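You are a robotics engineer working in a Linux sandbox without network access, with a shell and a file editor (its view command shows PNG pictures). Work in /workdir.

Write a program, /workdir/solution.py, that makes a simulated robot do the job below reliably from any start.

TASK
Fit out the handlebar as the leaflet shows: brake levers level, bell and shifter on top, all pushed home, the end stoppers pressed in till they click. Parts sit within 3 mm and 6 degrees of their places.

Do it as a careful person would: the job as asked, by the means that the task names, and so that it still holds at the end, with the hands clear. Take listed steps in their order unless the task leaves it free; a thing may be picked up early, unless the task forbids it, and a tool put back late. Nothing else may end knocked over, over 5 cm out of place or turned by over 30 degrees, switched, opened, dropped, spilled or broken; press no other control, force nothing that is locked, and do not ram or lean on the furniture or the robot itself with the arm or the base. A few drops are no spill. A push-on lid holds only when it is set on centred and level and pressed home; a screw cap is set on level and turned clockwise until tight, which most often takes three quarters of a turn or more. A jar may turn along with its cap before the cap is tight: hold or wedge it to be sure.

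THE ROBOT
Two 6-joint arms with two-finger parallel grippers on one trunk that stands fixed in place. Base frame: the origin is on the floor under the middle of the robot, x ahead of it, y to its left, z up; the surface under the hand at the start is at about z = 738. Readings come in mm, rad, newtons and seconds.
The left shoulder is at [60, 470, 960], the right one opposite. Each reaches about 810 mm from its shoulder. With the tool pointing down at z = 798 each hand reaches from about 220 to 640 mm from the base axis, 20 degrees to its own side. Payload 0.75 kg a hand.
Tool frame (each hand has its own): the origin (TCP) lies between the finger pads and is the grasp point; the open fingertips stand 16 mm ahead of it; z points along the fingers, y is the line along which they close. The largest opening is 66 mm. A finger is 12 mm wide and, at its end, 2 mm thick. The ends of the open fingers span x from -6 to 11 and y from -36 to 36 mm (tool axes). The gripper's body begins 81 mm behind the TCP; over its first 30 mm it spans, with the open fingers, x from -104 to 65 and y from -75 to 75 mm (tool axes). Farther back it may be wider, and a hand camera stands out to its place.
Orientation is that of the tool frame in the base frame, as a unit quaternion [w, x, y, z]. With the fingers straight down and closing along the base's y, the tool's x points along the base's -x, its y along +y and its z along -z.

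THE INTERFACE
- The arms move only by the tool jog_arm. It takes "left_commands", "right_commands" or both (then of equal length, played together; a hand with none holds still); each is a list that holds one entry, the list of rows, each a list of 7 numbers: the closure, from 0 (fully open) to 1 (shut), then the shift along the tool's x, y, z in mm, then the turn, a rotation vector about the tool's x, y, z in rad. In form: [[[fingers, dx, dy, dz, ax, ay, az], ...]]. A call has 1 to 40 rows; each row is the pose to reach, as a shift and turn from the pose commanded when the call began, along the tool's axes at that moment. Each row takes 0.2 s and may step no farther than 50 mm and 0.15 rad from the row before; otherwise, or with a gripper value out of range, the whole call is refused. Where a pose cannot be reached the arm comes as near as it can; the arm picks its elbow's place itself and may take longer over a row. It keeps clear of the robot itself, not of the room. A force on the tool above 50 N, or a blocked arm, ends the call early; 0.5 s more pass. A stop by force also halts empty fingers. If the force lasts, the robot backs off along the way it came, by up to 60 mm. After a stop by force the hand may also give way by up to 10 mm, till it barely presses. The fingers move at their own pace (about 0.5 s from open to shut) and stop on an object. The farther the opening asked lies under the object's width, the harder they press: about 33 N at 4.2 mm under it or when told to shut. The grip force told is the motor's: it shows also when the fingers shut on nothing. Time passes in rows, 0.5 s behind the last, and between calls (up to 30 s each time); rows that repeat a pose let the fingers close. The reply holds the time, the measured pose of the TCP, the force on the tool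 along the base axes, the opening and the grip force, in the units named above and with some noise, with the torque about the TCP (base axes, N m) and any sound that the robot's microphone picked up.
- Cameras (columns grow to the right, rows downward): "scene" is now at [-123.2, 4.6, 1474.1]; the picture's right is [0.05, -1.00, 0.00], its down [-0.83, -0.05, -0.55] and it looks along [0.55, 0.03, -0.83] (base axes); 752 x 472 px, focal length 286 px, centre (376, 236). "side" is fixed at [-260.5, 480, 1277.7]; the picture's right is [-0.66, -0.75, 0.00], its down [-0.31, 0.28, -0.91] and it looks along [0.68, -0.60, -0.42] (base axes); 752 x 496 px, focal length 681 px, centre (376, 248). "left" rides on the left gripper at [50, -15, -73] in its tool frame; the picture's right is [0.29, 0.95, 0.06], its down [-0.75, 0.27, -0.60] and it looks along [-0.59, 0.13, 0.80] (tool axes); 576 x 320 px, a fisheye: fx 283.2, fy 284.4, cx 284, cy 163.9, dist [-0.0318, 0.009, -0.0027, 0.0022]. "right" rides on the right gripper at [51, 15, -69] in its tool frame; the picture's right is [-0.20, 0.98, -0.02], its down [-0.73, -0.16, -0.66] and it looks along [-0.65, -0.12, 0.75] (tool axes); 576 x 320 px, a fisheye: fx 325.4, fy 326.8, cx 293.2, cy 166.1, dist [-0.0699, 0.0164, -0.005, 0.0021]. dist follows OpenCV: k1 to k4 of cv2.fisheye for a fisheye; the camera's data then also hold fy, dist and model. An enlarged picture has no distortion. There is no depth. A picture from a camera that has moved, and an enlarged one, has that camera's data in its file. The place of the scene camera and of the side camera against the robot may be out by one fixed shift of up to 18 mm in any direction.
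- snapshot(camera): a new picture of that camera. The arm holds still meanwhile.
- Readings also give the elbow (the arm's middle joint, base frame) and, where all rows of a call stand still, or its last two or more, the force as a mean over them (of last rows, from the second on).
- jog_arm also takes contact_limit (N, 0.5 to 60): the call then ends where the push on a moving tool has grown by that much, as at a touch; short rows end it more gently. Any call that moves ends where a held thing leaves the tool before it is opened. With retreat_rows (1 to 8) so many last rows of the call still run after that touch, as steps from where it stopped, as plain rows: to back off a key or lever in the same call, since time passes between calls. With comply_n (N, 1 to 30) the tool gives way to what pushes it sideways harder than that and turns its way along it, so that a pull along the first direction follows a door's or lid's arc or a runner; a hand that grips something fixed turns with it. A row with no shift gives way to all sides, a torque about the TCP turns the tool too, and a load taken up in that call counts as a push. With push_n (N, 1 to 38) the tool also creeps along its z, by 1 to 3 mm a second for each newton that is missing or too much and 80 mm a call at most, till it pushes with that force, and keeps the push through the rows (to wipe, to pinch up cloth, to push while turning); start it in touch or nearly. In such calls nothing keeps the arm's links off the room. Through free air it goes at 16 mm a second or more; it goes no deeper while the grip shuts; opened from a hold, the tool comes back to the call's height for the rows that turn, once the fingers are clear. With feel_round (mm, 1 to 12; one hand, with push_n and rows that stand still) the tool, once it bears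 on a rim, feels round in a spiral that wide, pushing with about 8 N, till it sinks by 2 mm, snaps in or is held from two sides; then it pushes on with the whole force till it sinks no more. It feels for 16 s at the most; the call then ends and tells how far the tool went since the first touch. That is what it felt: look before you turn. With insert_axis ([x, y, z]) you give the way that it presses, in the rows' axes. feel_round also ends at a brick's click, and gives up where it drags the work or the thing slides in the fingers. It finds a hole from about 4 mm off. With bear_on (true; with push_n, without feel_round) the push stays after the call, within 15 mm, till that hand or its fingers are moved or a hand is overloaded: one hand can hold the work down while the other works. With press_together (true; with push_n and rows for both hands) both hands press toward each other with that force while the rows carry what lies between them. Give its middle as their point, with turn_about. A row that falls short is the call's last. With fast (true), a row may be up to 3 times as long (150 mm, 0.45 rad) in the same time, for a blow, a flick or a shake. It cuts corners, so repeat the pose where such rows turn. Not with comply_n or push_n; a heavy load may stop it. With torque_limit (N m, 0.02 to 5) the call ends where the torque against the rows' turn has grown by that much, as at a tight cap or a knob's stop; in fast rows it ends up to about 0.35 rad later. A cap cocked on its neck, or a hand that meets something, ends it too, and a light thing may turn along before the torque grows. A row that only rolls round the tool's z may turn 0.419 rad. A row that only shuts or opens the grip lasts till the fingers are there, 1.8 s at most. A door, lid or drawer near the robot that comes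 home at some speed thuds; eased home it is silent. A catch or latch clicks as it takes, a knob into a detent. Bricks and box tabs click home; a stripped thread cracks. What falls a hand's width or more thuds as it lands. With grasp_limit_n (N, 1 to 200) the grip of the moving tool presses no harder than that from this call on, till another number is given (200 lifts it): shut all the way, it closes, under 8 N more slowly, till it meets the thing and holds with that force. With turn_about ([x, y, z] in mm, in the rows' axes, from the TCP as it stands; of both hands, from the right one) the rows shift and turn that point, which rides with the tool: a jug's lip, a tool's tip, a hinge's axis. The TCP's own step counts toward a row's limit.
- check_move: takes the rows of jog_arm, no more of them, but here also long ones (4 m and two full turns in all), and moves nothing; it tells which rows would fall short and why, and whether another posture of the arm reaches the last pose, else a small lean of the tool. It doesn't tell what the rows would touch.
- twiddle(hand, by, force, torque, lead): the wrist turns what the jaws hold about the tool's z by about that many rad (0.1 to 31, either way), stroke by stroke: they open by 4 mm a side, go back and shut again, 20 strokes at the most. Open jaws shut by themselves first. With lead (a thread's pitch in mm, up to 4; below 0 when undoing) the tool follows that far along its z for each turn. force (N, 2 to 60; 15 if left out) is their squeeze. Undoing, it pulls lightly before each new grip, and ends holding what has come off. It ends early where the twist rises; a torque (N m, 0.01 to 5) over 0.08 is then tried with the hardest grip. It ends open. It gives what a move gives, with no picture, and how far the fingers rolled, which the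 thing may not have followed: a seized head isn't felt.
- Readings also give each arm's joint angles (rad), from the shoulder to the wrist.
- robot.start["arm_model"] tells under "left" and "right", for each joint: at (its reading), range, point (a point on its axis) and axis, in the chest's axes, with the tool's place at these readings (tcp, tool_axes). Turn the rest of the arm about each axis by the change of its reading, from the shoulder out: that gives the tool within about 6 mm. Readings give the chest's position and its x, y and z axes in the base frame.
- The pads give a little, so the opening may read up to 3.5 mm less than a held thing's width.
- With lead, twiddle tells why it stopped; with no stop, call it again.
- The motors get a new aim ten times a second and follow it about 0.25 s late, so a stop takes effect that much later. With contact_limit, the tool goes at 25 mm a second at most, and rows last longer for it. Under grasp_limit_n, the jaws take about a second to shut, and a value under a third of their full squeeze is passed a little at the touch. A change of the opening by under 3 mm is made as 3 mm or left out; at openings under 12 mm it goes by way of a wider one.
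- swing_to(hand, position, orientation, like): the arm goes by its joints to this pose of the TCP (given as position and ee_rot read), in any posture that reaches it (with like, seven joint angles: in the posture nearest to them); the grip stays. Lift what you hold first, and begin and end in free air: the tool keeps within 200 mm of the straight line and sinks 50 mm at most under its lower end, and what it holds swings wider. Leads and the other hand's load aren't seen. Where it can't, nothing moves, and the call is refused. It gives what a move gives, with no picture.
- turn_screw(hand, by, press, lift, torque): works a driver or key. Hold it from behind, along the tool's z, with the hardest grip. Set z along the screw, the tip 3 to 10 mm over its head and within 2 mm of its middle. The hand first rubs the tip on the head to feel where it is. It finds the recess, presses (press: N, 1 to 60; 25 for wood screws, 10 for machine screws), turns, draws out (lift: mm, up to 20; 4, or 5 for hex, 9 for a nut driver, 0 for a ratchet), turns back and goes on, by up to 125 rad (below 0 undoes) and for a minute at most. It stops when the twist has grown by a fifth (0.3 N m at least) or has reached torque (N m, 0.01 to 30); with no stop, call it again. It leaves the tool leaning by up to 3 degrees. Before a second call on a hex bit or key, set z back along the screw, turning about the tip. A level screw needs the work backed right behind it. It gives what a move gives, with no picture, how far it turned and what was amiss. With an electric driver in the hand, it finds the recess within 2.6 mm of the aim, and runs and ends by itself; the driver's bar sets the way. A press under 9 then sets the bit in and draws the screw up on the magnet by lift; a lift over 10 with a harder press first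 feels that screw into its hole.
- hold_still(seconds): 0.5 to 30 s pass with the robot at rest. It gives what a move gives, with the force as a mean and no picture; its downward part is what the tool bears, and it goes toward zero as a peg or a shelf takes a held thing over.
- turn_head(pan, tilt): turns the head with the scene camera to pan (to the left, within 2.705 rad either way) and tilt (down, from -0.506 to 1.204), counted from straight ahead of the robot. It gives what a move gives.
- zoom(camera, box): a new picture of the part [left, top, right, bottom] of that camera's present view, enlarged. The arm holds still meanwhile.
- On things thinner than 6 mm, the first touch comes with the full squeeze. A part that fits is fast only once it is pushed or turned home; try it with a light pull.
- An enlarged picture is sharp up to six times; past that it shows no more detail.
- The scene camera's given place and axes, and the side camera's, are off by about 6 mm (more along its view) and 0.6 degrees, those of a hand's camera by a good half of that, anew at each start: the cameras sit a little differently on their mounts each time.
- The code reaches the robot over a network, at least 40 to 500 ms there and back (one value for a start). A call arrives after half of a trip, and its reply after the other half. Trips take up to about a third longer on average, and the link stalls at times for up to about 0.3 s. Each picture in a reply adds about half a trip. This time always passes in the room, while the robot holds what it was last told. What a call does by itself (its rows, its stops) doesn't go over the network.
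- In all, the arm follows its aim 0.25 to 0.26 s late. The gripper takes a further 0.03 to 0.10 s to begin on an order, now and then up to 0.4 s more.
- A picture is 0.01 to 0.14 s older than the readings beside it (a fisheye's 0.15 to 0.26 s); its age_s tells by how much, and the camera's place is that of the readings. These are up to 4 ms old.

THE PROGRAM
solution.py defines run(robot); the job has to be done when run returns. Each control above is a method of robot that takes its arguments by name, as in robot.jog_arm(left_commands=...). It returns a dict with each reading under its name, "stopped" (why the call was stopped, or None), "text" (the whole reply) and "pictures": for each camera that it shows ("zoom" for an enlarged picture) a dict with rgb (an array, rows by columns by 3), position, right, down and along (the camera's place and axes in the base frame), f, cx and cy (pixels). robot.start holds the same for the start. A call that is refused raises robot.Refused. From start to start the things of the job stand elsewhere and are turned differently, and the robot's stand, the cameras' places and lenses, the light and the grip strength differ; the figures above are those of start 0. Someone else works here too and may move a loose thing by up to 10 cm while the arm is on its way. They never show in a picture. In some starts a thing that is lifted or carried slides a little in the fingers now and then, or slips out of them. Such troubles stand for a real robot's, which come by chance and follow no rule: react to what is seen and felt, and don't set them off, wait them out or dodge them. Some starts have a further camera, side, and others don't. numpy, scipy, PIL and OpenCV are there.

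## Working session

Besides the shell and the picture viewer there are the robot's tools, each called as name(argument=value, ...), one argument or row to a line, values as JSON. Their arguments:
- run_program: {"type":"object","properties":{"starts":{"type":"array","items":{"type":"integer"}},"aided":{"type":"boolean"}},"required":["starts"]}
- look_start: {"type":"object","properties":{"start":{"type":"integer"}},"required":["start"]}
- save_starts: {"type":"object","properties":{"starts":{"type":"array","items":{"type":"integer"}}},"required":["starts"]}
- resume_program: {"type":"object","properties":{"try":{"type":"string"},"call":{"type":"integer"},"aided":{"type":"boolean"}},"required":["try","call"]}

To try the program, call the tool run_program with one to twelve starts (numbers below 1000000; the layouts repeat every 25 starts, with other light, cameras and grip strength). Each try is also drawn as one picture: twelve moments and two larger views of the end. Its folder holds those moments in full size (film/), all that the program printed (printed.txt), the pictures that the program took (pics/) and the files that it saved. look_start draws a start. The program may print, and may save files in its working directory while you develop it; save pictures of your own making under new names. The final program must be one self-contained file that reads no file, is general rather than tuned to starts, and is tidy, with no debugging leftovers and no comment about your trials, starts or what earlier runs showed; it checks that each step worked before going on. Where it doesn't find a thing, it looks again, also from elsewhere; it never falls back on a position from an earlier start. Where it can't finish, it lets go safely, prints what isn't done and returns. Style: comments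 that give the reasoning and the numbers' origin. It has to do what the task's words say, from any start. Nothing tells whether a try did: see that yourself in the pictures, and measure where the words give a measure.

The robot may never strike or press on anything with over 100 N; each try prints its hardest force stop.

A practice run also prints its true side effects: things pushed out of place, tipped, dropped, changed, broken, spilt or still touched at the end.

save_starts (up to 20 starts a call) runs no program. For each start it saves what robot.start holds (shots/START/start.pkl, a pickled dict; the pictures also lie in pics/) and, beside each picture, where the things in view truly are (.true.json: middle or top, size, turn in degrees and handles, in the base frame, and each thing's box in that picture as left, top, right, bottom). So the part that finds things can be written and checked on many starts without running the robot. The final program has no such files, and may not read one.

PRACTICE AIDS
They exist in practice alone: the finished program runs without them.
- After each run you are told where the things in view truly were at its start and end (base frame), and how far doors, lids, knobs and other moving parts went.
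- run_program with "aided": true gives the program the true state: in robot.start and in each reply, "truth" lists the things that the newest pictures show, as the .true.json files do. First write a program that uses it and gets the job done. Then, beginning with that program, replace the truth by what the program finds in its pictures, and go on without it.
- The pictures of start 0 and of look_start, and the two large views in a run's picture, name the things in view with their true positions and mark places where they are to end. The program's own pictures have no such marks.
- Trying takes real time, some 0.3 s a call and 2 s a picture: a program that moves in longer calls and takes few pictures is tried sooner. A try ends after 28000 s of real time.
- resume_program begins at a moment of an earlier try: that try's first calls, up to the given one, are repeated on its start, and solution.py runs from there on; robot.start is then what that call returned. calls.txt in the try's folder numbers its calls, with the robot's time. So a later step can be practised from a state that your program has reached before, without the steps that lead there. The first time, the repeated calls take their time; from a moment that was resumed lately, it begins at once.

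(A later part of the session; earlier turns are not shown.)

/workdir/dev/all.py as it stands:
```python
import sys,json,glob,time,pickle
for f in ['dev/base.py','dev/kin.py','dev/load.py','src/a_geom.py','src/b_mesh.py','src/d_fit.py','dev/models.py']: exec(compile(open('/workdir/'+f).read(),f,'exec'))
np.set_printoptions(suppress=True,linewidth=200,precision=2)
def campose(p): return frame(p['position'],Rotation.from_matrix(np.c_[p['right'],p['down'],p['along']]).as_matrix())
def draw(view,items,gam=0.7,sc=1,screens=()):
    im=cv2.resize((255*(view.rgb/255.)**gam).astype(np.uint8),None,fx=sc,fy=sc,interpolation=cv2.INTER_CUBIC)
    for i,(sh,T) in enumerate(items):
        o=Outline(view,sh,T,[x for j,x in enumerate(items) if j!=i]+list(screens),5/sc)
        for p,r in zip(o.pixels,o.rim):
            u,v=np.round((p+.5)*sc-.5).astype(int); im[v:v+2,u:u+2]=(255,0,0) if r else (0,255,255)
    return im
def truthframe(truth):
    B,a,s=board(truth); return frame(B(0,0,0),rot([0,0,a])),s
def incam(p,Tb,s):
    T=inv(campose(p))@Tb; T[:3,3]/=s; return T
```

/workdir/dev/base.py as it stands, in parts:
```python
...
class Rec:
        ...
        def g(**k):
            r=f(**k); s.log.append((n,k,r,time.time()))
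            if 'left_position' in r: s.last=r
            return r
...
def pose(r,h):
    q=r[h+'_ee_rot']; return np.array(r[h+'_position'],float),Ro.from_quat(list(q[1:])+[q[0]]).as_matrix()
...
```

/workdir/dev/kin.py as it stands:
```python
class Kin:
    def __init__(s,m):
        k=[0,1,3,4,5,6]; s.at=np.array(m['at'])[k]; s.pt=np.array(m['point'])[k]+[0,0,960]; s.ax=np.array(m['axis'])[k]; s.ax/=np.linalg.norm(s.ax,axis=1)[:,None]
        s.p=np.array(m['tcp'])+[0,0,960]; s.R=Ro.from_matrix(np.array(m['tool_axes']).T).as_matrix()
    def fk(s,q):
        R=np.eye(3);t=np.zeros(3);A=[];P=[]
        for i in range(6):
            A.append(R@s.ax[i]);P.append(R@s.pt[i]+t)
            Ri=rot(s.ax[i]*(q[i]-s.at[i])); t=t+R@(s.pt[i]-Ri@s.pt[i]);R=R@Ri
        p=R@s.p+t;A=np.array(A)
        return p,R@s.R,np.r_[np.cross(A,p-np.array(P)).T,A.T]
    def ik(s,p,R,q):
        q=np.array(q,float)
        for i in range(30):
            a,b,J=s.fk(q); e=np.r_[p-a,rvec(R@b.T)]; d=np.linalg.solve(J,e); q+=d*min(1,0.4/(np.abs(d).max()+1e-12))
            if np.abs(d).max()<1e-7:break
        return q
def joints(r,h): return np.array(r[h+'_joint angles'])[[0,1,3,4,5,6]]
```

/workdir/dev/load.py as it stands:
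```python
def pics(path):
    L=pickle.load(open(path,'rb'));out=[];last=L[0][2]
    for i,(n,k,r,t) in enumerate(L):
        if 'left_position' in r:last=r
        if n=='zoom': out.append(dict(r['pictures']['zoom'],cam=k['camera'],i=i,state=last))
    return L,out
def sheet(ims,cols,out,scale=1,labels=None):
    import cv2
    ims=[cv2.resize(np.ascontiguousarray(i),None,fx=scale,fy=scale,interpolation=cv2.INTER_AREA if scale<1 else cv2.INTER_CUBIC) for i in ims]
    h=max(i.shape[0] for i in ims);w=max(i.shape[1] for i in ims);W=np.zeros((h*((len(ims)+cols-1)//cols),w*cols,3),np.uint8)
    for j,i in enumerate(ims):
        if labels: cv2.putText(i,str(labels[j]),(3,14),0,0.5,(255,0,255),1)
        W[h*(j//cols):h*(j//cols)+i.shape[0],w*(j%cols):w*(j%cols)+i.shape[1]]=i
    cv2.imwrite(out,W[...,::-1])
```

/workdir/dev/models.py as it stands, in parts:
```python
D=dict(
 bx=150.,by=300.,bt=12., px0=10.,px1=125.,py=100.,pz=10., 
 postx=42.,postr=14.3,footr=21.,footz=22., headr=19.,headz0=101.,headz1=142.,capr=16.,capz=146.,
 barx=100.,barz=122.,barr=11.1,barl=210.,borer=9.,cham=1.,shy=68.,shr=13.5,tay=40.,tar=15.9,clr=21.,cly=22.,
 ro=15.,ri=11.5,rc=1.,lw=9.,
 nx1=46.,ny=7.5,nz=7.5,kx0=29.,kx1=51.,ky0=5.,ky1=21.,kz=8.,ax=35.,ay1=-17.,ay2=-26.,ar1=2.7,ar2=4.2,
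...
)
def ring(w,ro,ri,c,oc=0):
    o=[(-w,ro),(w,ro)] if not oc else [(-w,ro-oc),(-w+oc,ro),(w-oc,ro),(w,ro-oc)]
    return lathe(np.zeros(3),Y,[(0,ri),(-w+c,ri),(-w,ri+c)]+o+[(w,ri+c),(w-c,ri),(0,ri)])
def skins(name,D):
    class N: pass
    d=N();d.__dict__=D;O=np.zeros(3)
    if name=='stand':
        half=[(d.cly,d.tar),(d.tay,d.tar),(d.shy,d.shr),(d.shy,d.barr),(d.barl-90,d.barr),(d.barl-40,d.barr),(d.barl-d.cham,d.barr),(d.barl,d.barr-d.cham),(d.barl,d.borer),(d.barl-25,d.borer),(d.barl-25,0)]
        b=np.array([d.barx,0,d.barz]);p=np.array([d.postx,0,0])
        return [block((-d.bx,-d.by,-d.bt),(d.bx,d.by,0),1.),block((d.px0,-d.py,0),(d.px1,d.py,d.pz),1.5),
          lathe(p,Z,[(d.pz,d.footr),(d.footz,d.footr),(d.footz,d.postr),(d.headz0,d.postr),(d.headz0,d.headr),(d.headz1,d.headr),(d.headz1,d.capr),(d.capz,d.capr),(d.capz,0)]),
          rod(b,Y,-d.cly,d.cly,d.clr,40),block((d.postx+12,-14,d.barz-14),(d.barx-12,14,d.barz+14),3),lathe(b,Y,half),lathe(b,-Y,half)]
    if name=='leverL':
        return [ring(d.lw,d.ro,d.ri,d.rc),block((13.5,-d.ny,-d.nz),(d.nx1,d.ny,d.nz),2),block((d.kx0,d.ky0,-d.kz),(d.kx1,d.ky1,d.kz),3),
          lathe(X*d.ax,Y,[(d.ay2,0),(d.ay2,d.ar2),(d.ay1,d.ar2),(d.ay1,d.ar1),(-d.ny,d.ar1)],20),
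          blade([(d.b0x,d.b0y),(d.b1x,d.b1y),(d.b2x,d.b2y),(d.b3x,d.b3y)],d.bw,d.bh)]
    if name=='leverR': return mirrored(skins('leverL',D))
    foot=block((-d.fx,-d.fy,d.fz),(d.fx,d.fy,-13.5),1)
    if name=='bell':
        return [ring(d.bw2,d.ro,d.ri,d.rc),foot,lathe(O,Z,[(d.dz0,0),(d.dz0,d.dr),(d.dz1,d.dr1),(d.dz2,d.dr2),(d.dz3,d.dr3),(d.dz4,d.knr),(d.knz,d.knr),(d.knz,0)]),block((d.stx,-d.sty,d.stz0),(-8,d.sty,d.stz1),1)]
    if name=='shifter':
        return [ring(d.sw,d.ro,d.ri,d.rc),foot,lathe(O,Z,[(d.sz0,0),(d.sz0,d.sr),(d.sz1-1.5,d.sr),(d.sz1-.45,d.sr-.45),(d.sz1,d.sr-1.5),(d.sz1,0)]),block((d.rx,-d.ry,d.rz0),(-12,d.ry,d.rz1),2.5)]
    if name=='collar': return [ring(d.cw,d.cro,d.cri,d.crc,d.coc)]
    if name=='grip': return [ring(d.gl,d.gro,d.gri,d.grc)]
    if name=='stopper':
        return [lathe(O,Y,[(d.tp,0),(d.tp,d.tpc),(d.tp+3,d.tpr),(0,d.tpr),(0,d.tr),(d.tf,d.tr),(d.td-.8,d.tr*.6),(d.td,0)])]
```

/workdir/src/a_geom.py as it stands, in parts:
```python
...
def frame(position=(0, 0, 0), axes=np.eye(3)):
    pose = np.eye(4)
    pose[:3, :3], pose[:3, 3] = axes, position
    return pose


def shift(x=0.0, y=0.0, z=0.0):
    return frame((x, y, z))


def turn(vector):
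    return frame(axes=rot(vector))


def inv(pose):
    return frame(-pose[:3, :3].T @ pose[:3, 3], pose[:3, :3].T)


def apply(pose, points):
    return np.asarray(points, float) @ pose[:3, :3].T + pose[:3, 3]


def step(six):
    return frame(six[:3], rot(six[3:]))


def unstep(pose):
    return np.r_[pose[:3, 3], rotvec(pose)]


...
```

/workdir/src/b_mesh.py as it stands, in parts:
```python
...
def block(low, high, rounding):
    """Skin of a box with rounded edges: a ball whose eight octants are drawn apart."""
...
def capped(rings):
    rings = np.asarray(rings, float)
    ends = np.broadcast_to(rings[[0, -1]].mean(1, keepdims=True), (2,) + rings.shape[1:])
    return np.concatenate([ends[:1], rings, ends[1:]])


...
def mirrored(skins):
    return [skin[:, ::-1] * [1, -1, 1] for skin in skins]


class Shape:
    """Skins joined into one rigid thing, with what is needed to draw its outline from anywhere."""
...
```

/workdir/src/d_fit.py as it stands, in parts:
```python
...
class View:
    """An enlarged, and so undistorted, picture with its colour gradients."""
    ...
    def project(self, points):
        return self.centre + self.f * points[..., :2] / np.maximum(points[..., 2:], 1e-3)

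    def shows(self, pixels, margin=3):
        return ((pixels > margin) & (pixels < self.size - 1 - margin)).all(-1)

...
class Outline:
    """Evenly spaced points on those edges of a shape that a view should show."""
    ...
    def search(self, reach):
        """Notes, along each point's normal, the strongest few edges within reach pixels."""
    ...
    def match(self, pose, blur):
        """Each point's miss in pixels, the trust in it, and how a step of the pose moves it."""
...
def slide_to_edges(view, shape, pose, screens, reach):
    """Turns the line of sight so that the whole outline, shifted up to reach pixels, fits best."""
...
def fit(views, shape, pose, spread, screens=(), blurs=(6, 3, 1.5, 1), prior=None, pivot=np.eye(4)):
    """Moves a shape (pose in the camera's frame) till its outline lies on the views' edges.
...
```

View /workdir/v/a.png

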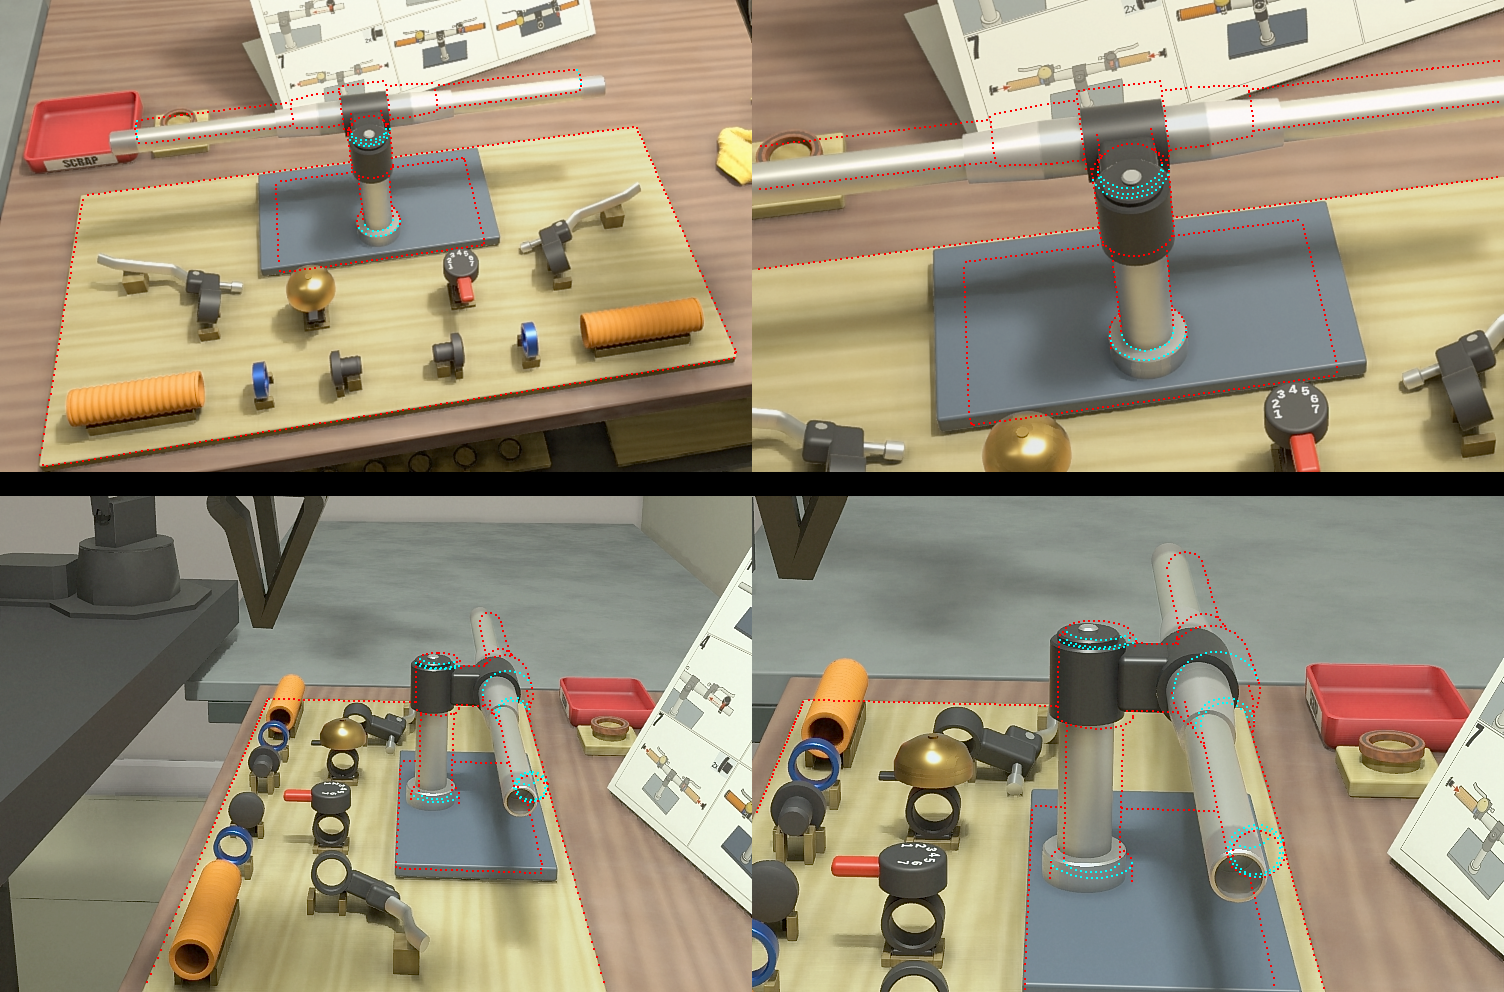

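```bash
cd /workdir; cat > dev/bundle.py <<'E'
def adj(T):
    R,p=T[:3,:3],T[:3,3]; return np.block([[R,np.cross(p,R.T).T],[np.zeros((3,3)),R]])
def bundle(D,keys,cams,bodies,blurs,freeb=(),freec=True,extra={},sig=3.,use=None,verbose=True,csp=None):
    """cams: name->[T_cam_board, views]; bodies: name->[shape name, T_board_body]"""
    cn=list(cams);bn=list(freeb);D0=dict(D)
    for blur in blurs:
        SH={n:Shape(skins(n,D)) for n in set(b[0] for b in bodies.values())}
        dP={n:{} for n in SH}
        for n in SH:
            for k in keys:
                d=(np.concatenate([x.reshape(-1,3) for x in skins(n,dict(D,**{k:D[k]+.01}))])-SH[n].points)/.01
                if np.abs(d).max()>1e-6:dP[n][k]=d
        obs=[]
        for c,(T,views) in cams.items():
            for v in views:
                for b,(n,Tb) in bodies.items():
                    if use and b not in use: continue
                    pp=apply(T@Tb,SH[n].points)
                    if n!='stand' and not (v.shows(v.project(pp))&(pp[:,2]>0)).any():continue
                    o=Outline(v,SH[n],T@Tb,[(SH[m],T@Tm) for bb,(m,Tm) in bodies.items() if bb!=b]+extra.get(c,[]))
                    if len(o.points)<5:continue
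                    o.search(int(2.5*blur+2));e=SH[n].edges[o.edge]
                    o.d={k:d[e[:,0]]*(1-o.share[:,None])+d[e[:,1]]*o.share[:,None] for k,d in dP[n].items()}
                    obs.append((c,b,o))
        N=6*len(cn)+6*len(bn)+len(keys);k0=N-len(keys)
        for it in range(8):
            H=np.zeros((N,N));g=np.zeros(N);st={}
            for c,b,o in obs:
                Tb=bodies[b][1];miss,tr,sl=o.match(cams[c][0]@Tb,blur)
                J=np.zeros((len(miss),N));i=cn.index(c)*6
                if freec:J[:,i:i+6]=sl@adj(inv(Tb))
                if b in bn:i=6*len(cn)+6*bn.index(b);J[:,i:i+6]=sl
                for k,d in o.d.items():J[:,k0+keys.index(k)]=(sl[:,:3]*d).sum(1)
                w=o.weight*tr/(tr+.2)/(2*blur)**2
                H+=(J.T*w)@J;g+=(J.T*w)@miss;st.setdefault(b,[]).append(np.c_[miss,tr])
            H+=np.diag(np.r_[np.tile(csp or [1/9]*3+[1e4]*3,len(cn)),np.tile([1/9]*3+[4e2]*3,len(bn)),[1/sig**2]*len(keys)])
            g[k0:]-=np.array([D[k]-D0[k] for k in keys])/sig**2
            x=np.linalg.solve(H,g)
            for i,c in enumerate(cn):cams[c][0]=cams[c][0]@step(x[6*i:6*i+6])
            for i,b in enumerate(bn):bodies[b][1]=bodies[b][1]@step(x[6*(i+len(cn)):][:6])
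            for i,k in enumerate(keys):D[k]+=x[k0+i]
            for c,b,o in obs:
                for k,d in o.d.items():o.points=o.points+d*x[k0+keys.index(k)]
    if verbose:
        for b,v in st.items():
            v=np.concatenate(v);print(b,len(v),'score %.2f rms %.2f'%(v[:,1].mean(),np.sqrt(np.average(v[:,0]**2,weights=v[:,1]+1e-9))),end='; ')
        sd=np.sqrt(np.diag(np.linalg.inv(H)))[k0:]
        print('\n',', '.join(f"{k}={D[k]:.2f}"+('?' if e>.3 else '') for k,e in zip(keys,sd)))
E
sed -i "s#'dev/models.py'\]#'dev/models.py','dev/bundle.py']#" dev/all.py
cat > /tmp/a.py <<'E'
exec(open('dev/all.py').read())
L,P=pics('runs/006_start9/log.pkl')
Tb,s=truthframe(L[0][2]['truth'])
D.update(px0=9,px1=135,py=116,postx=39,barx=93,barl=230,shy=83)
S=Shape(skins('stand',D));B=Shape(skins('stand',D)[:2])
cams={}
for n,I in(('scene',[0,17,7,8,15,16,1,9,4,12]),('side',[18,35,33,34,21])):
    v=View(P[I[0]]);T=incam(P[I[0]],Tb,s)
    T=slide_to_edges(v,B,T,(),30)
    f=fit([v],B,T,[10]*3+[.02]*3,pivot=inv(T));cams[n]=[f.pose,[View(P[i]) for i in I]]
bodies={'stand':['stand',np.eye(4)]}
keys='bx bt px0 px1 py pz postx postr footr footz headr headz0 headz1 capr capz barx barz barr barl shy shr tay tar clr cly'.split()
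bundle(D,keys,cams,bodies,[8,6,4,3,2,1.5,1,1])
S=Shape(skins('stand',D))
sheet([draw(View(P[i]),[(S,cams[P[i]['cam']][0])]) for i in [17,7,35,33]],2,'v/a.png')
pickle.dump((D,{k:v[0] for k,v in cams.items()}),open('/tmp/s1.pkl','wb'))
E
python3 /tmp/a.py
```

```text
stand 9178 score 0.82 rms 0.34; 
 bx=149.96, bt=1.81, px0=9.39, px1=135.38, py=115.94, pz=13.85, postx=38.48, postr=13.84, footr=21.28, footz=28.74, headr=18.78, headz0=102.34, headz1=140.35, capr=15.41, capz=144.32, barx=91.71, barz=121.75, barr=10.81, barl=230.41, shy=82.25, shr=12.85, tay=42.59?, tar=15.39, clr=19.81, cly=21.22
```

View /workdir/v/a.png

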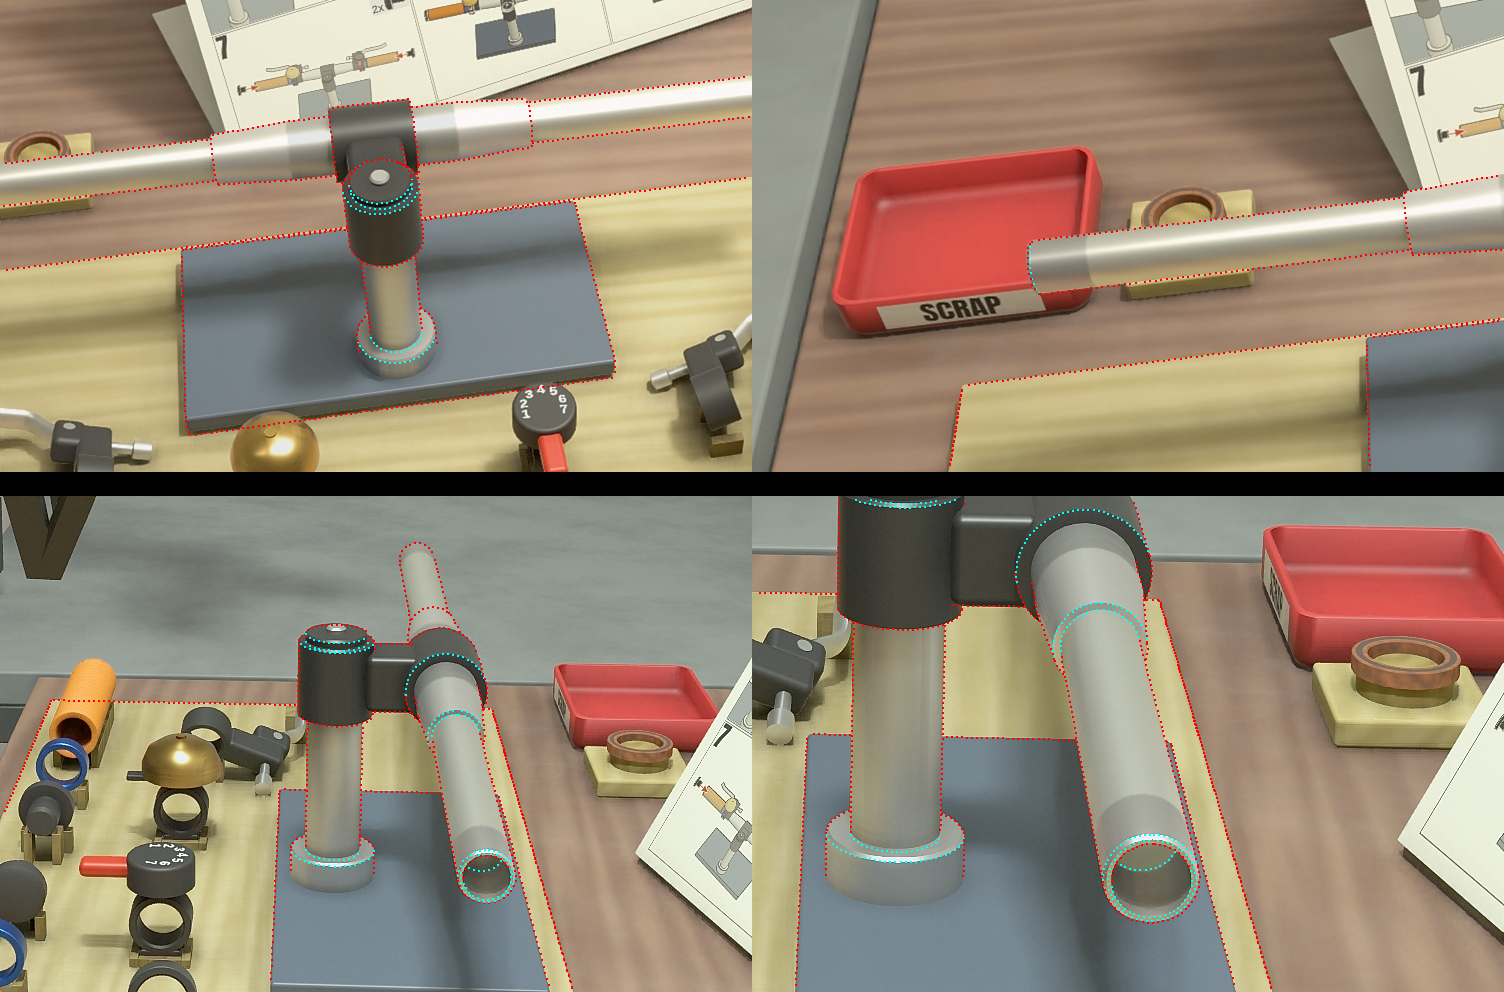

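```bash
cd /workdir; python3 - <<'E'
import re
s=open('dev/models.py').read()
s=s.replace("def ring(","""for k in D: D[k]*=620/600
D.update(bx=155.,by=310.,px0=10.,px1=140.,py=120.,pz=14.,postx=40.,postr=14.3,footr=22.,footz=29.5,headr=19.4,headz0=105.7,headz1=145.,capr=16.,capz=149.,barx=95.,barz=125.5,barr=11.1,barl=238.,shy=85.,shr=13.3,tay=44.,tar=15.9,clr=20.5,cly=22.,borer=9.1,
 f0a=-2.5,f0b=7.5,f0i=0.,f0o=1.5,f0z=16.,f1a=-16.,f1b=20.,f1i=4.,f1o=19.)
if os.path.exists('/workdir/dev/D.json'): D.update(json.load(open('/workdir/dev/D.json')))
def saveD(): json.dump(D,open('/workdir/dev/D.json','w'))
def loft(secs,half): return capped([[(b,o+half,z),(a,o+half,z),(a,i+half,z),(b,i+half,z)] for z,a,b,i,o in secs])
def ring(""")
s=s.replace("block((-d.bx,-d.by,-d.bt),(d.bx,d.by,0),1.)","block((-d.bx,-d.by,-.6),(d.bx,d.by,0),.25)")
s=s.replace("(d.barl-25,d.borer),(d.barl-25,0)]","(d.barl-90,d.borer)]")
s=s.replace("    if name=='stand':","""    if name.startswith('tips'):
        f=[loft([(-26,d.f1a,d.f1b,d.f1i,d.f1o),(d.f0z,d.f0a,d.f0b,d.f0i,d.f0o)],float(name[4:])/2)[1:]];return f+mirrored(f)
    if name.startswith('roots'):
        f=[loft([(-81,-20,20,6,27),(-56,-28,28,6,26),(-42,-23,31,5,25),(-26,d.f1a,d.f1b,d.f1i,d.f1o)],float(name[5:])/2)];return f+mirrored(f)
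    if name=='stand':""")
open('dev/models.py','w').write(s)
E
cat >> dev/all.py <<'E'
def unfish(p,f=300,n=700):
    K=np.array([[p['f'],0,p['cx']-.5],[0,p['fy'],p['cy']-.5],[0,0,1]]);K2=np.array([[f,0,n/2-.5],[0,f,170-.5],[0,0,1]])
    m=cv2.fisheye.initUndistortRectifyMap(K,np.array(p['dist']),np.eye(3),K2,(n,340),cv2.CV_32FC1)
    return dict(p,rgb=cv2.remap(p['rgb'],m[0],m[1],cv2.INTER_CUBIC),f=f,cx=n/2,cy=170)
def toolpose(r,h): return frame(*pose(r,h))
E
cat > /tmp/a.py <<'E'
exec(open('dev/all.py').read())
cams={};T0={}
for i in range(25):
    s=pickle.load(open(f'shots/{i}/start.pkl','rb'))
    for h in('left','right'):
        p=s['pictures'][h];T0[h+str(i)]=inv(campose(p))@toolpose(s,h);cams[h+str(i)]=[T0[h+str(i)],[View(unfish(p))]]
for it in range(4):
    S=Shape(skins('tips66',D));R=Shape(skins('roots66',D))
    for k,c in cams.items():
        T=slide_to_edges(c[1][0],S,T0[k],(),20);T[:3,:3]=T0[k][:3,:3]
        c[0]=fit(c[1],S,T,[4]*3+[.005]*3,prior=T0[k]).pose
    bundle(D,'f0a f0b f0o f1a f1b f1i f1o'.split(),cams,{'t':['tips66',np.eye(4)],'r':['roots66',np.eye(4)]},[4,2,1],use=['t'],csp=[1/9]*3+[1e7]*3)
    e=np.array([unstep(inv(T0[k])@c[0]) for k,c in cams.items()]);m=np.median(e,0);print(m*[1,1,1,57,57,57],e.std(0)*[1,1,1,57,57,57])
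    for k in 'f0a f0b f1a f1b'.split():D[k]+=m[0]*(it<3)
S=Shape(skins('tips66',D));R=Shape(skins('roots66',D))
sheet([draw(c[1][0],[(S,c[0]),(R,c[0])],gam=.5) for c in list(cams.values())[:6]],2,'v/a.png')
saveD()
E
python3 /tmp/a.py
```

```text
t 7589 score 0.66 rms 0.48; 
 f0a=-1.91?, f0b=8.61?, f0o=-0.04, f1a=-16.65?, f1b=17.69?, f1i=4.08, f1o=16.74
[-1.36 -0.7  -0.23  0.01  0.2   0.01] [2.91 2.05 2.74 0.08 0.08 0.09]
t 7692 score 0.81 rms 0.37; 
 f0a=-3.15?, f0b=7.05?, f0o=0.09, f1a=-17.21?, f1b=15.24?, f1i=3.69, f1o=19.21
[-0.04 -0.54  0.05  0.02  0.01 -0.04] [3.   2.06 2.88 0.14 0.11 0.3 ]
t 7763 score 0.82 rms 0.35; 
 f0a=-3.15?, f0b=7.07?, f0o=0.09, f1a=-17.56?, f1b=15.06?, f1i=3.85, f1o=19.76
[-0.05 -0.57  0.04  0.03  0.   -0.02] [3.   2.08 2.88 0.15 0.09 0.21]
t 7756 score 0.82 rms 0.35; 
 f0a=-3.20?, f0b=7.01?, f0o=0.09, f1a=-17.81?, f1b=14.93?, f1i=3.94, f1o=19.98
[ 0.01 -0.57  0.07  0.03 -0.   -0.02] [3.   2.08 2.89 0.14 0.1  0.2 ]
```

View /workdir/v/a.png

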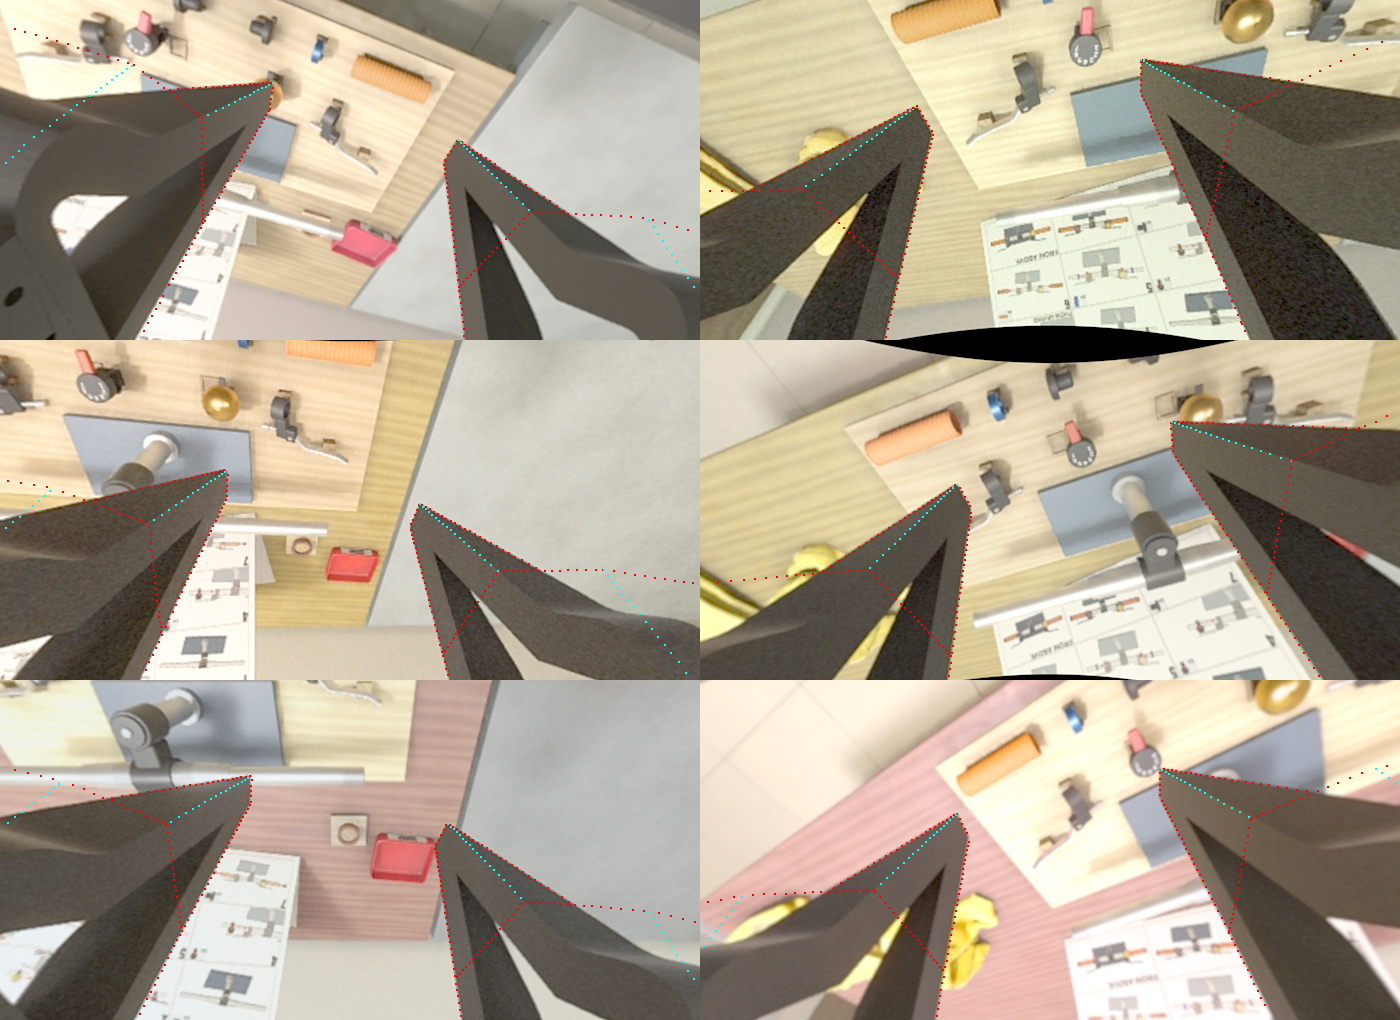

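```bash
cd /workdir; python3 - <<'E'
s=open('dev/models.py').read()
s=s.replace("[(-81,-20,20,6,27),(-56,-28,28,6,26),(-42,-23,31,5,25),(-26,d.f1a,d.f1b,d.f1i,d.f1o)]","[(-81,-24,20,8,28),(-56,-29,26,6.5,27),(-44,-25,28,5.4,26),(-35,-21.5,26,4.6,25),(-30,-19.7,17.5,4.1,23),(-25,d.f1a,d.f1b,d.f1i-.3,d.f1o)]")
open('dev/models.py','w').write(s)
E
cat > /tmp/a.py <<'E'
exec(open('dev/all.py').read())
L,P=pics('runs/006_start9/log.pkl')
Tb,s=truthframe(L[0][2]['truth']);s*=600/620
M={};ims=[]
for h,I in(('left',range(63,68)),('right',range(92,97))):
    for i in I:
        p=P[i];w=p['state'][h+'_grip_width'];T0=inv(campose(p))@toolpose(p['state'],h);v=View(p)
        S=Shape(skins(f'tips{w}',D));R=Shape(skins(f'roots{w}',D))
        T=M.get(h,T0)
        for k in range(2):
            f=fit([v],S,T,[4]*3+[.005]*3,[(R,T)],prior=T0,blurs=(8,5,3,1.5,1));T=f.pose
        M.setdefault(h,T);print(h,w,round(f.score,2),unstep(inv(T0)@T)*[1,1,1,57,57,57])
        if i in(65,93):ims.append(draw(v,[(S,T),(R,T)],gam=.5))
S=Shape(skins('stand',D));F=Shape(skins('tips66',D)+skins('roots66',D))
cams={};extra={}
for n,I in(('scene',[0,17,7,8,15,16,1,9,4,12,3,11,6,14]),('side',[18,35,33,34,21,28,29,32,22,19]),('l1',range(36,44)),('l2',range(46,53)),('l3',range(55,63)),('r1',range(72,77)),('r2',range(78,83)),('r3',range(84,92))):
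    p=P[I[0]];v=View(p);T0=incam(p,Tb,s);h=p['cam'];sc=[(F,M[h])] if h in M else []
    T=slide_to_edges(v,S,T0,sc,30)
    f=fit([v],S,T,[10]*3+[.05]*3,sc,pivot=inv(T));vs=[View(P[i]) for i in I]
    f=fit(vs,S,f.pose,[10]*3+[.05]*3,sc,pivot=inv(T));cams[n]=[f.pose,vs];extra[n]=sc
    print(n,round(f.score,2),unstep(T0@inv(f.pose))*[1,1,1,57,57,57])
    if n in('l1','l3','r1','r2'):ims.append(draw(v,[(S,f.pose)],screens=sc))
sheet(ims,3,'v/a.png')
pickle.dump((cams,extra,M),open('/tmp/s2.pkl','wb'))
E
python3 /tmp/a.py
```

```text
left 65.9 0.88 [-1.87 -1.71  2.72  0.1  -0.05 -0.04]
left 49.9 0.91 [-1.98 -1.65  2.53  0.06 -0.06  0.01]
left 30.1 0.78 [-1.52 -1.91  1.59  0.04 -0.06  0.02]
left 13.0 0.8 [-0.46 -2.23 -0.28  0.08 -0.03 -0.1 ]
left 0.0 0.64 [-1.03 -2.21 -0.12  0.04  0.04 -0.05]
right 65.9 0.88 [-3.63  2.21  1.71  0.16  0.05 -0.22]
right 49.9 0.91 [-3.7   2.33  1.62  0.13  0.04 -0.15]
right 30.1 0.87 [-3.82  2.25  2.16  0.15  0.05 -0.1 ]
right 13.0 0.82 [-3.16  2.37  0.86  0.06  0.02 -0.01]
right 0.0 0.53 [-1.96  3.05 -2.6   0.05  0.07 -0.05]
scene 0.78 [-6.97 -3.92 -0.81 -0.17  0.15  0.12]
side 0.79 [ -7.86 -11.94   3.28   0.21  -0.12   0.02]
l1 0.61 [  5.57 -19.62  -4.89   0.21  -1.96   1.34]
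l2 0.83 [ 4.9   0.66 -3.71  3.28  3.1  -0.8 ]
l3 0.7 [ 1.6  -3.05 -6.22 -3.64  1.72 -1.81]
r1 0.86 [-6.77 -1.44 -4.28  0.35  1.37 -0.67]
r2 0.78 [-4.05 -2.42 -5.43  0.35  0.23 -0.23]
r3 0.64 [-5.22 -3.15 -4.87 -0.65  0.39 -0.46]
```

View /workdir/v/a.png

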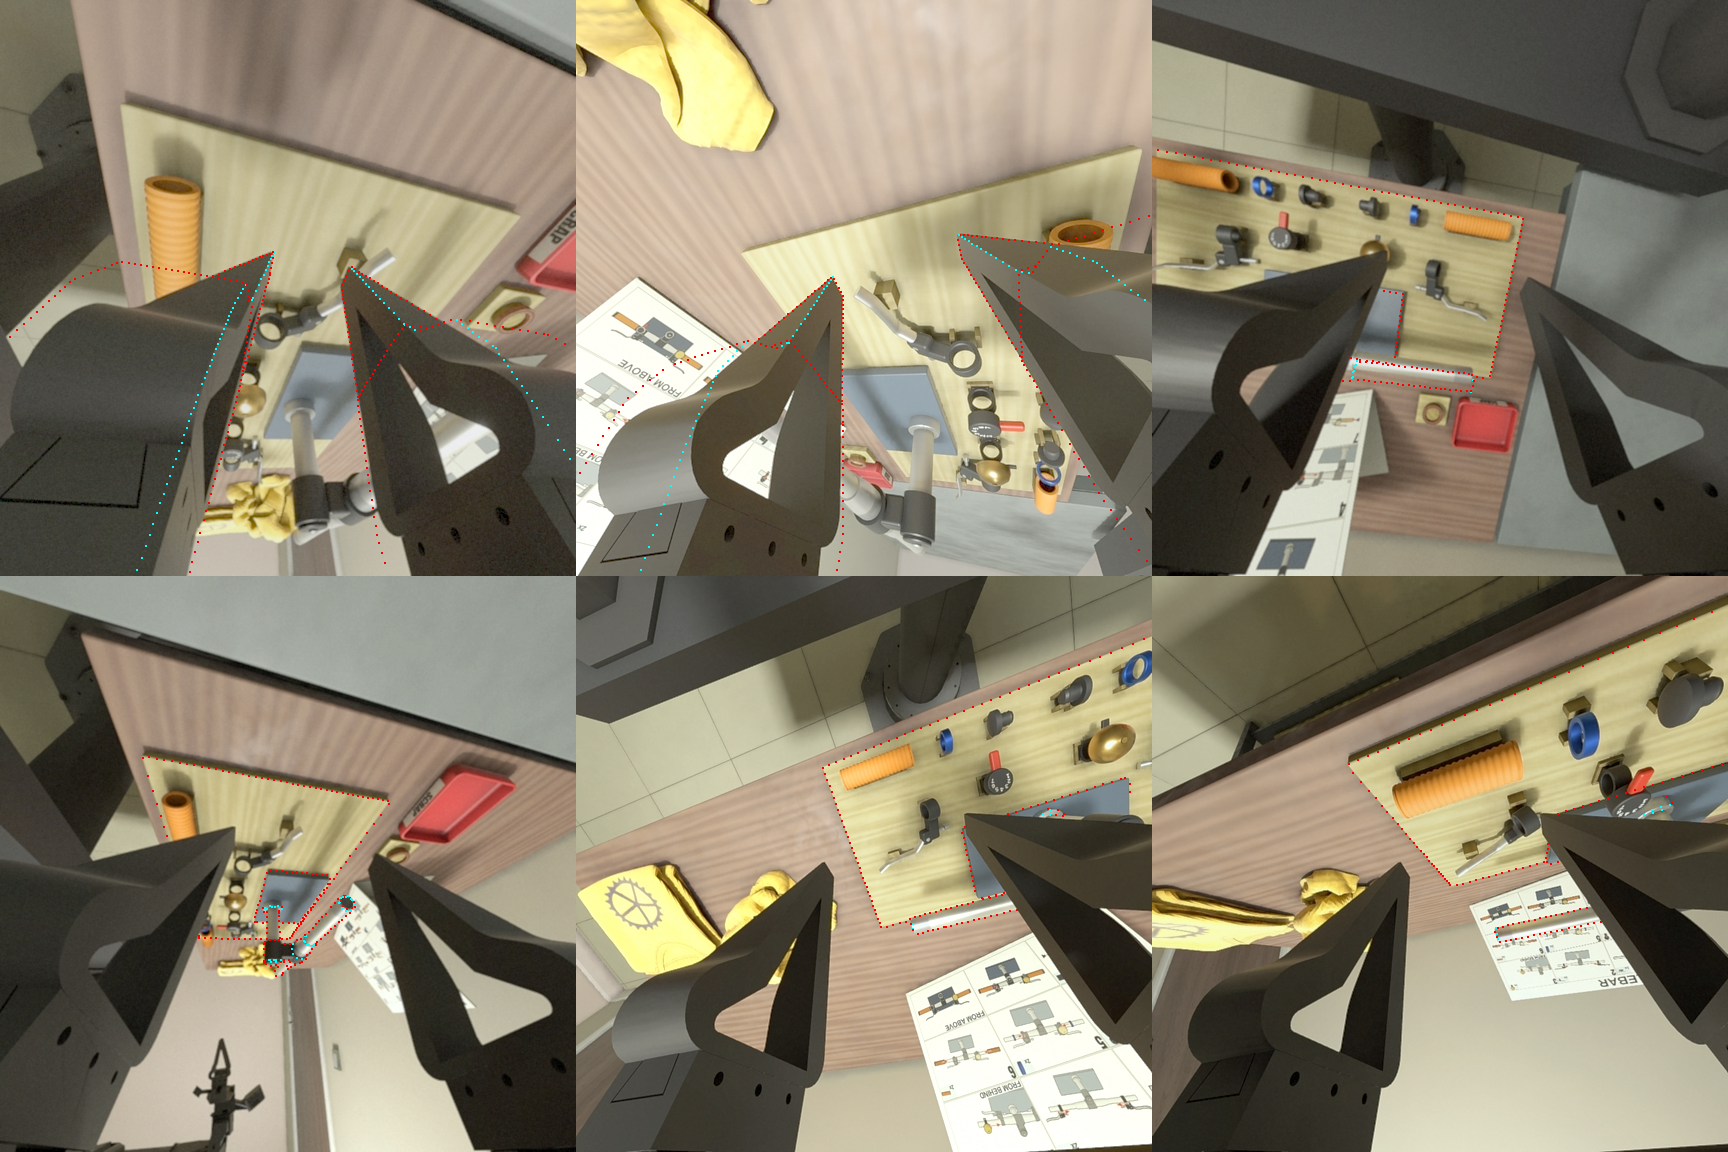

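```bash
cd /workdir; cat >> dev/all.py <<'E'
def multi(vs,S,T,spread,sc=(),pivot=np.eye(4),n=12,reach=20,seed=0):
    rng=np.random.default_rng(seed);best=None
    for k in range(n):
        T1=T@pivot@step(rng.normal(size=6)*spread*(k>0))@inv(pivot)
        if reach:T1=slide_to_edges(vs[0],S,T1,sc,reach)
        f=fit(vs,S,T1,np.array(spread)*1.5,sc,prior=T,pivot=pivot)
        if best is None or f.score>best.score:best=f
    return best
E
cat > /tmp/a.py <<'E'
exec(open('dev/all.py').read())
L,P=pics('runs/006_start9/log.pkl')
Tb,s=truthframe(L[0][2]['truth']);s*=600/620
cams,extra,M=pickle.load(open('/tmp/s2.pkl','rb'))
S=Shape(skins('stand',D))
for n,i in(('l1',36),('l2',46),('l3',55),('r1',72),('r2',78),('r3',84)):
    T0=incam(P[i],Tb,s);f=multi(cams[n][1][:1],S,T0,[4]*3+[.03]*3,extra[n],inv(T0),reach=30)
    f=fit(cams[n][1],S,f.pose,[10]*3+[.05]*3,extra[n],pivot=inv(T0));cams[n][0]=f.pose
    print(n,round(f.score,2),unstep(T0@inv(f.pose))*[1,1,1,57,57,57])
bodies={'stand':['stand',np.eye(4)]}
keys='bx px0 px1 py pz postx postr footr footz headr headz0 headz1 capr capz barx barz barr barl shy shr tar clr cly borer cham'.split()
bundle(D,keys,cams,bodies,[4,2,1.5,1,1],extra=extra)
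fl=turn(Z*np.pi)
init=dict(collarL=('collar',shift(-120,120,22.5)),collarR=('collar',shift(-120,-120,22.5)),gripL=('grip',shift(-120,225,22.5)),gripR=('grip',shift(-120,-225,22.5)),
 stopperL=('stopper',shift(-120,48.5,22.5)),stopperR=('stopper',shift(-120,-48.5,22.5)@fl),bell=('bell',shift(-45,70,22.5)),shifter=('shifter',shift(-45,-70,22.5)),
 leverL=('leverL',shift(-37,158,29)@turn(X*.31)@turn(Y*.44)),leverR=('leverR',shift(-37,-158,29)@turn(-X*.31)@turn(Y*.44)))
for k,v in init.items():bodies[k]=list(v)
bundle(D,[],cams,bodies,[16,10,6,4],freeb=list(init),freec=False,extra=extra,use=list(init))
for k in init:print(k,unstep(bodies[k][1])*[1,1,1,57,57,57])
saveD();pickle.dump((cams,extra,M,bodies),open('/tmp/s3.pkl','wb'))
E
python3 /tmp/a.py
cat > /tmp/show.py <<'E'
def cn(i): return [n for n,j in(('scene',0),('side',18),('l1',36),('l2',46),('l3',55),('r1',72),('r2',78),('r3',84)) if j<=i][-1]
def show(I,out='v/a.png'):
    SH={n:Shape(skins(n,D)) for n in set(b[0] for b in bodies.values())}
    sheet([draw(View(P[i]),[(SH[n],cams[cn(i)][0]@T) for n,T in bodies.values()],screens=extra[cn(i)])[:,(88 if i<36 else 0):][:,:576] for i in I],3,out)
E
cat > /tmp/b.py <<'E'
exec(open('dev/all.py').read());exec(open('/tmp/show.py').read())
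L,P=pics('runs/006_start9/log.pkl')
cams,extra,M,bodies=pickle.load(open('/tmp/s3.pkl','rb'))
show([37,28,50,21,29,87])
E
python3 /tmp/b.py
```

```text
l1 0.85 [11.59  6.75 -9.67  3.3  -3.17  0.87]
l2 0.83 [ 4.9   0.66 -3.71  3.28  3.1  -0.8 ]
l3 0.7 [ 1.6  -3.05 -6.22 -3.64  1.72 -1.81]
r1 0.87 [-6.55  0.27 -4.54  0.64  1.3  -0.77]
r2 0.78 [-4.05 -2.43 -5.43  0.35  0.23 -0.23]
r3 0.64 [-5.22 -3.15 -4.87 -0.65  0.39 -0.46]
stand 15174 score 0.80 rms 0.37; 
 bx=154.87, px0=9.94, px1=140.13, py=119.72, pz=14.42, postx=40.15, postr=14.31, footr=22.06, footz=29.74, headr=19.39, headz0=105.77, headz1=145.02, capr=15.97, capz=149.22, barx=95.31, barz=125.81, barr=11.13, barl=238.74, shy=85.12, shr=13.25, tar=15.93, clr=20.47, cly=21.95, borer=9.32, cham=1.71
collarL 2895 score 0.83 rms 1.41; collarR 2342 score 0.82 rms 1.38; gripL 2278 score 0.79 rms 1.48; gripR 1601 score 0.81 rms 1.41; stopperL 1954 score 0.74 rms 1.71; stopperR 1465 score 0.77 rms 1.37; bell 4193 score 0.69 rms 1.84; shifter 4702 score 0.70 rms 1.72; leverL 4785 score 0.68 rms 1.74; leverR 4914 score 0.73 rms 1.62; 
 
collarL [-120.05  120.08   26.58    0.36    2.55   -0.23]
collarR [-120.26 -120.04   26.38   -0.22   -0.36   -0.03]
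gripL [-119.95  225.25   26.31    0.09    3.25    0.03]
gripR [-120.06 -225.24   26.13   -0.15   -5.09   -0.03]
stopperL [-120.06   49.55   26.4     0.43    0.67   -0.06]
stopperR [-120.22  -49.46   26.47    1.01   -0.13 -179.  ]
bell [-44.92  70.08  21.86   0.01   0.03  -0.2 ]
shifter [-45.32 -70.24  23.28  -0.11   1.18  -1.55]
leverL [-36.43 165.43  30.05  17.18  22.24  -0.3 ]
leverR [ -36.66 -165.53   30.22  -17.51   22.23    0.07]
```

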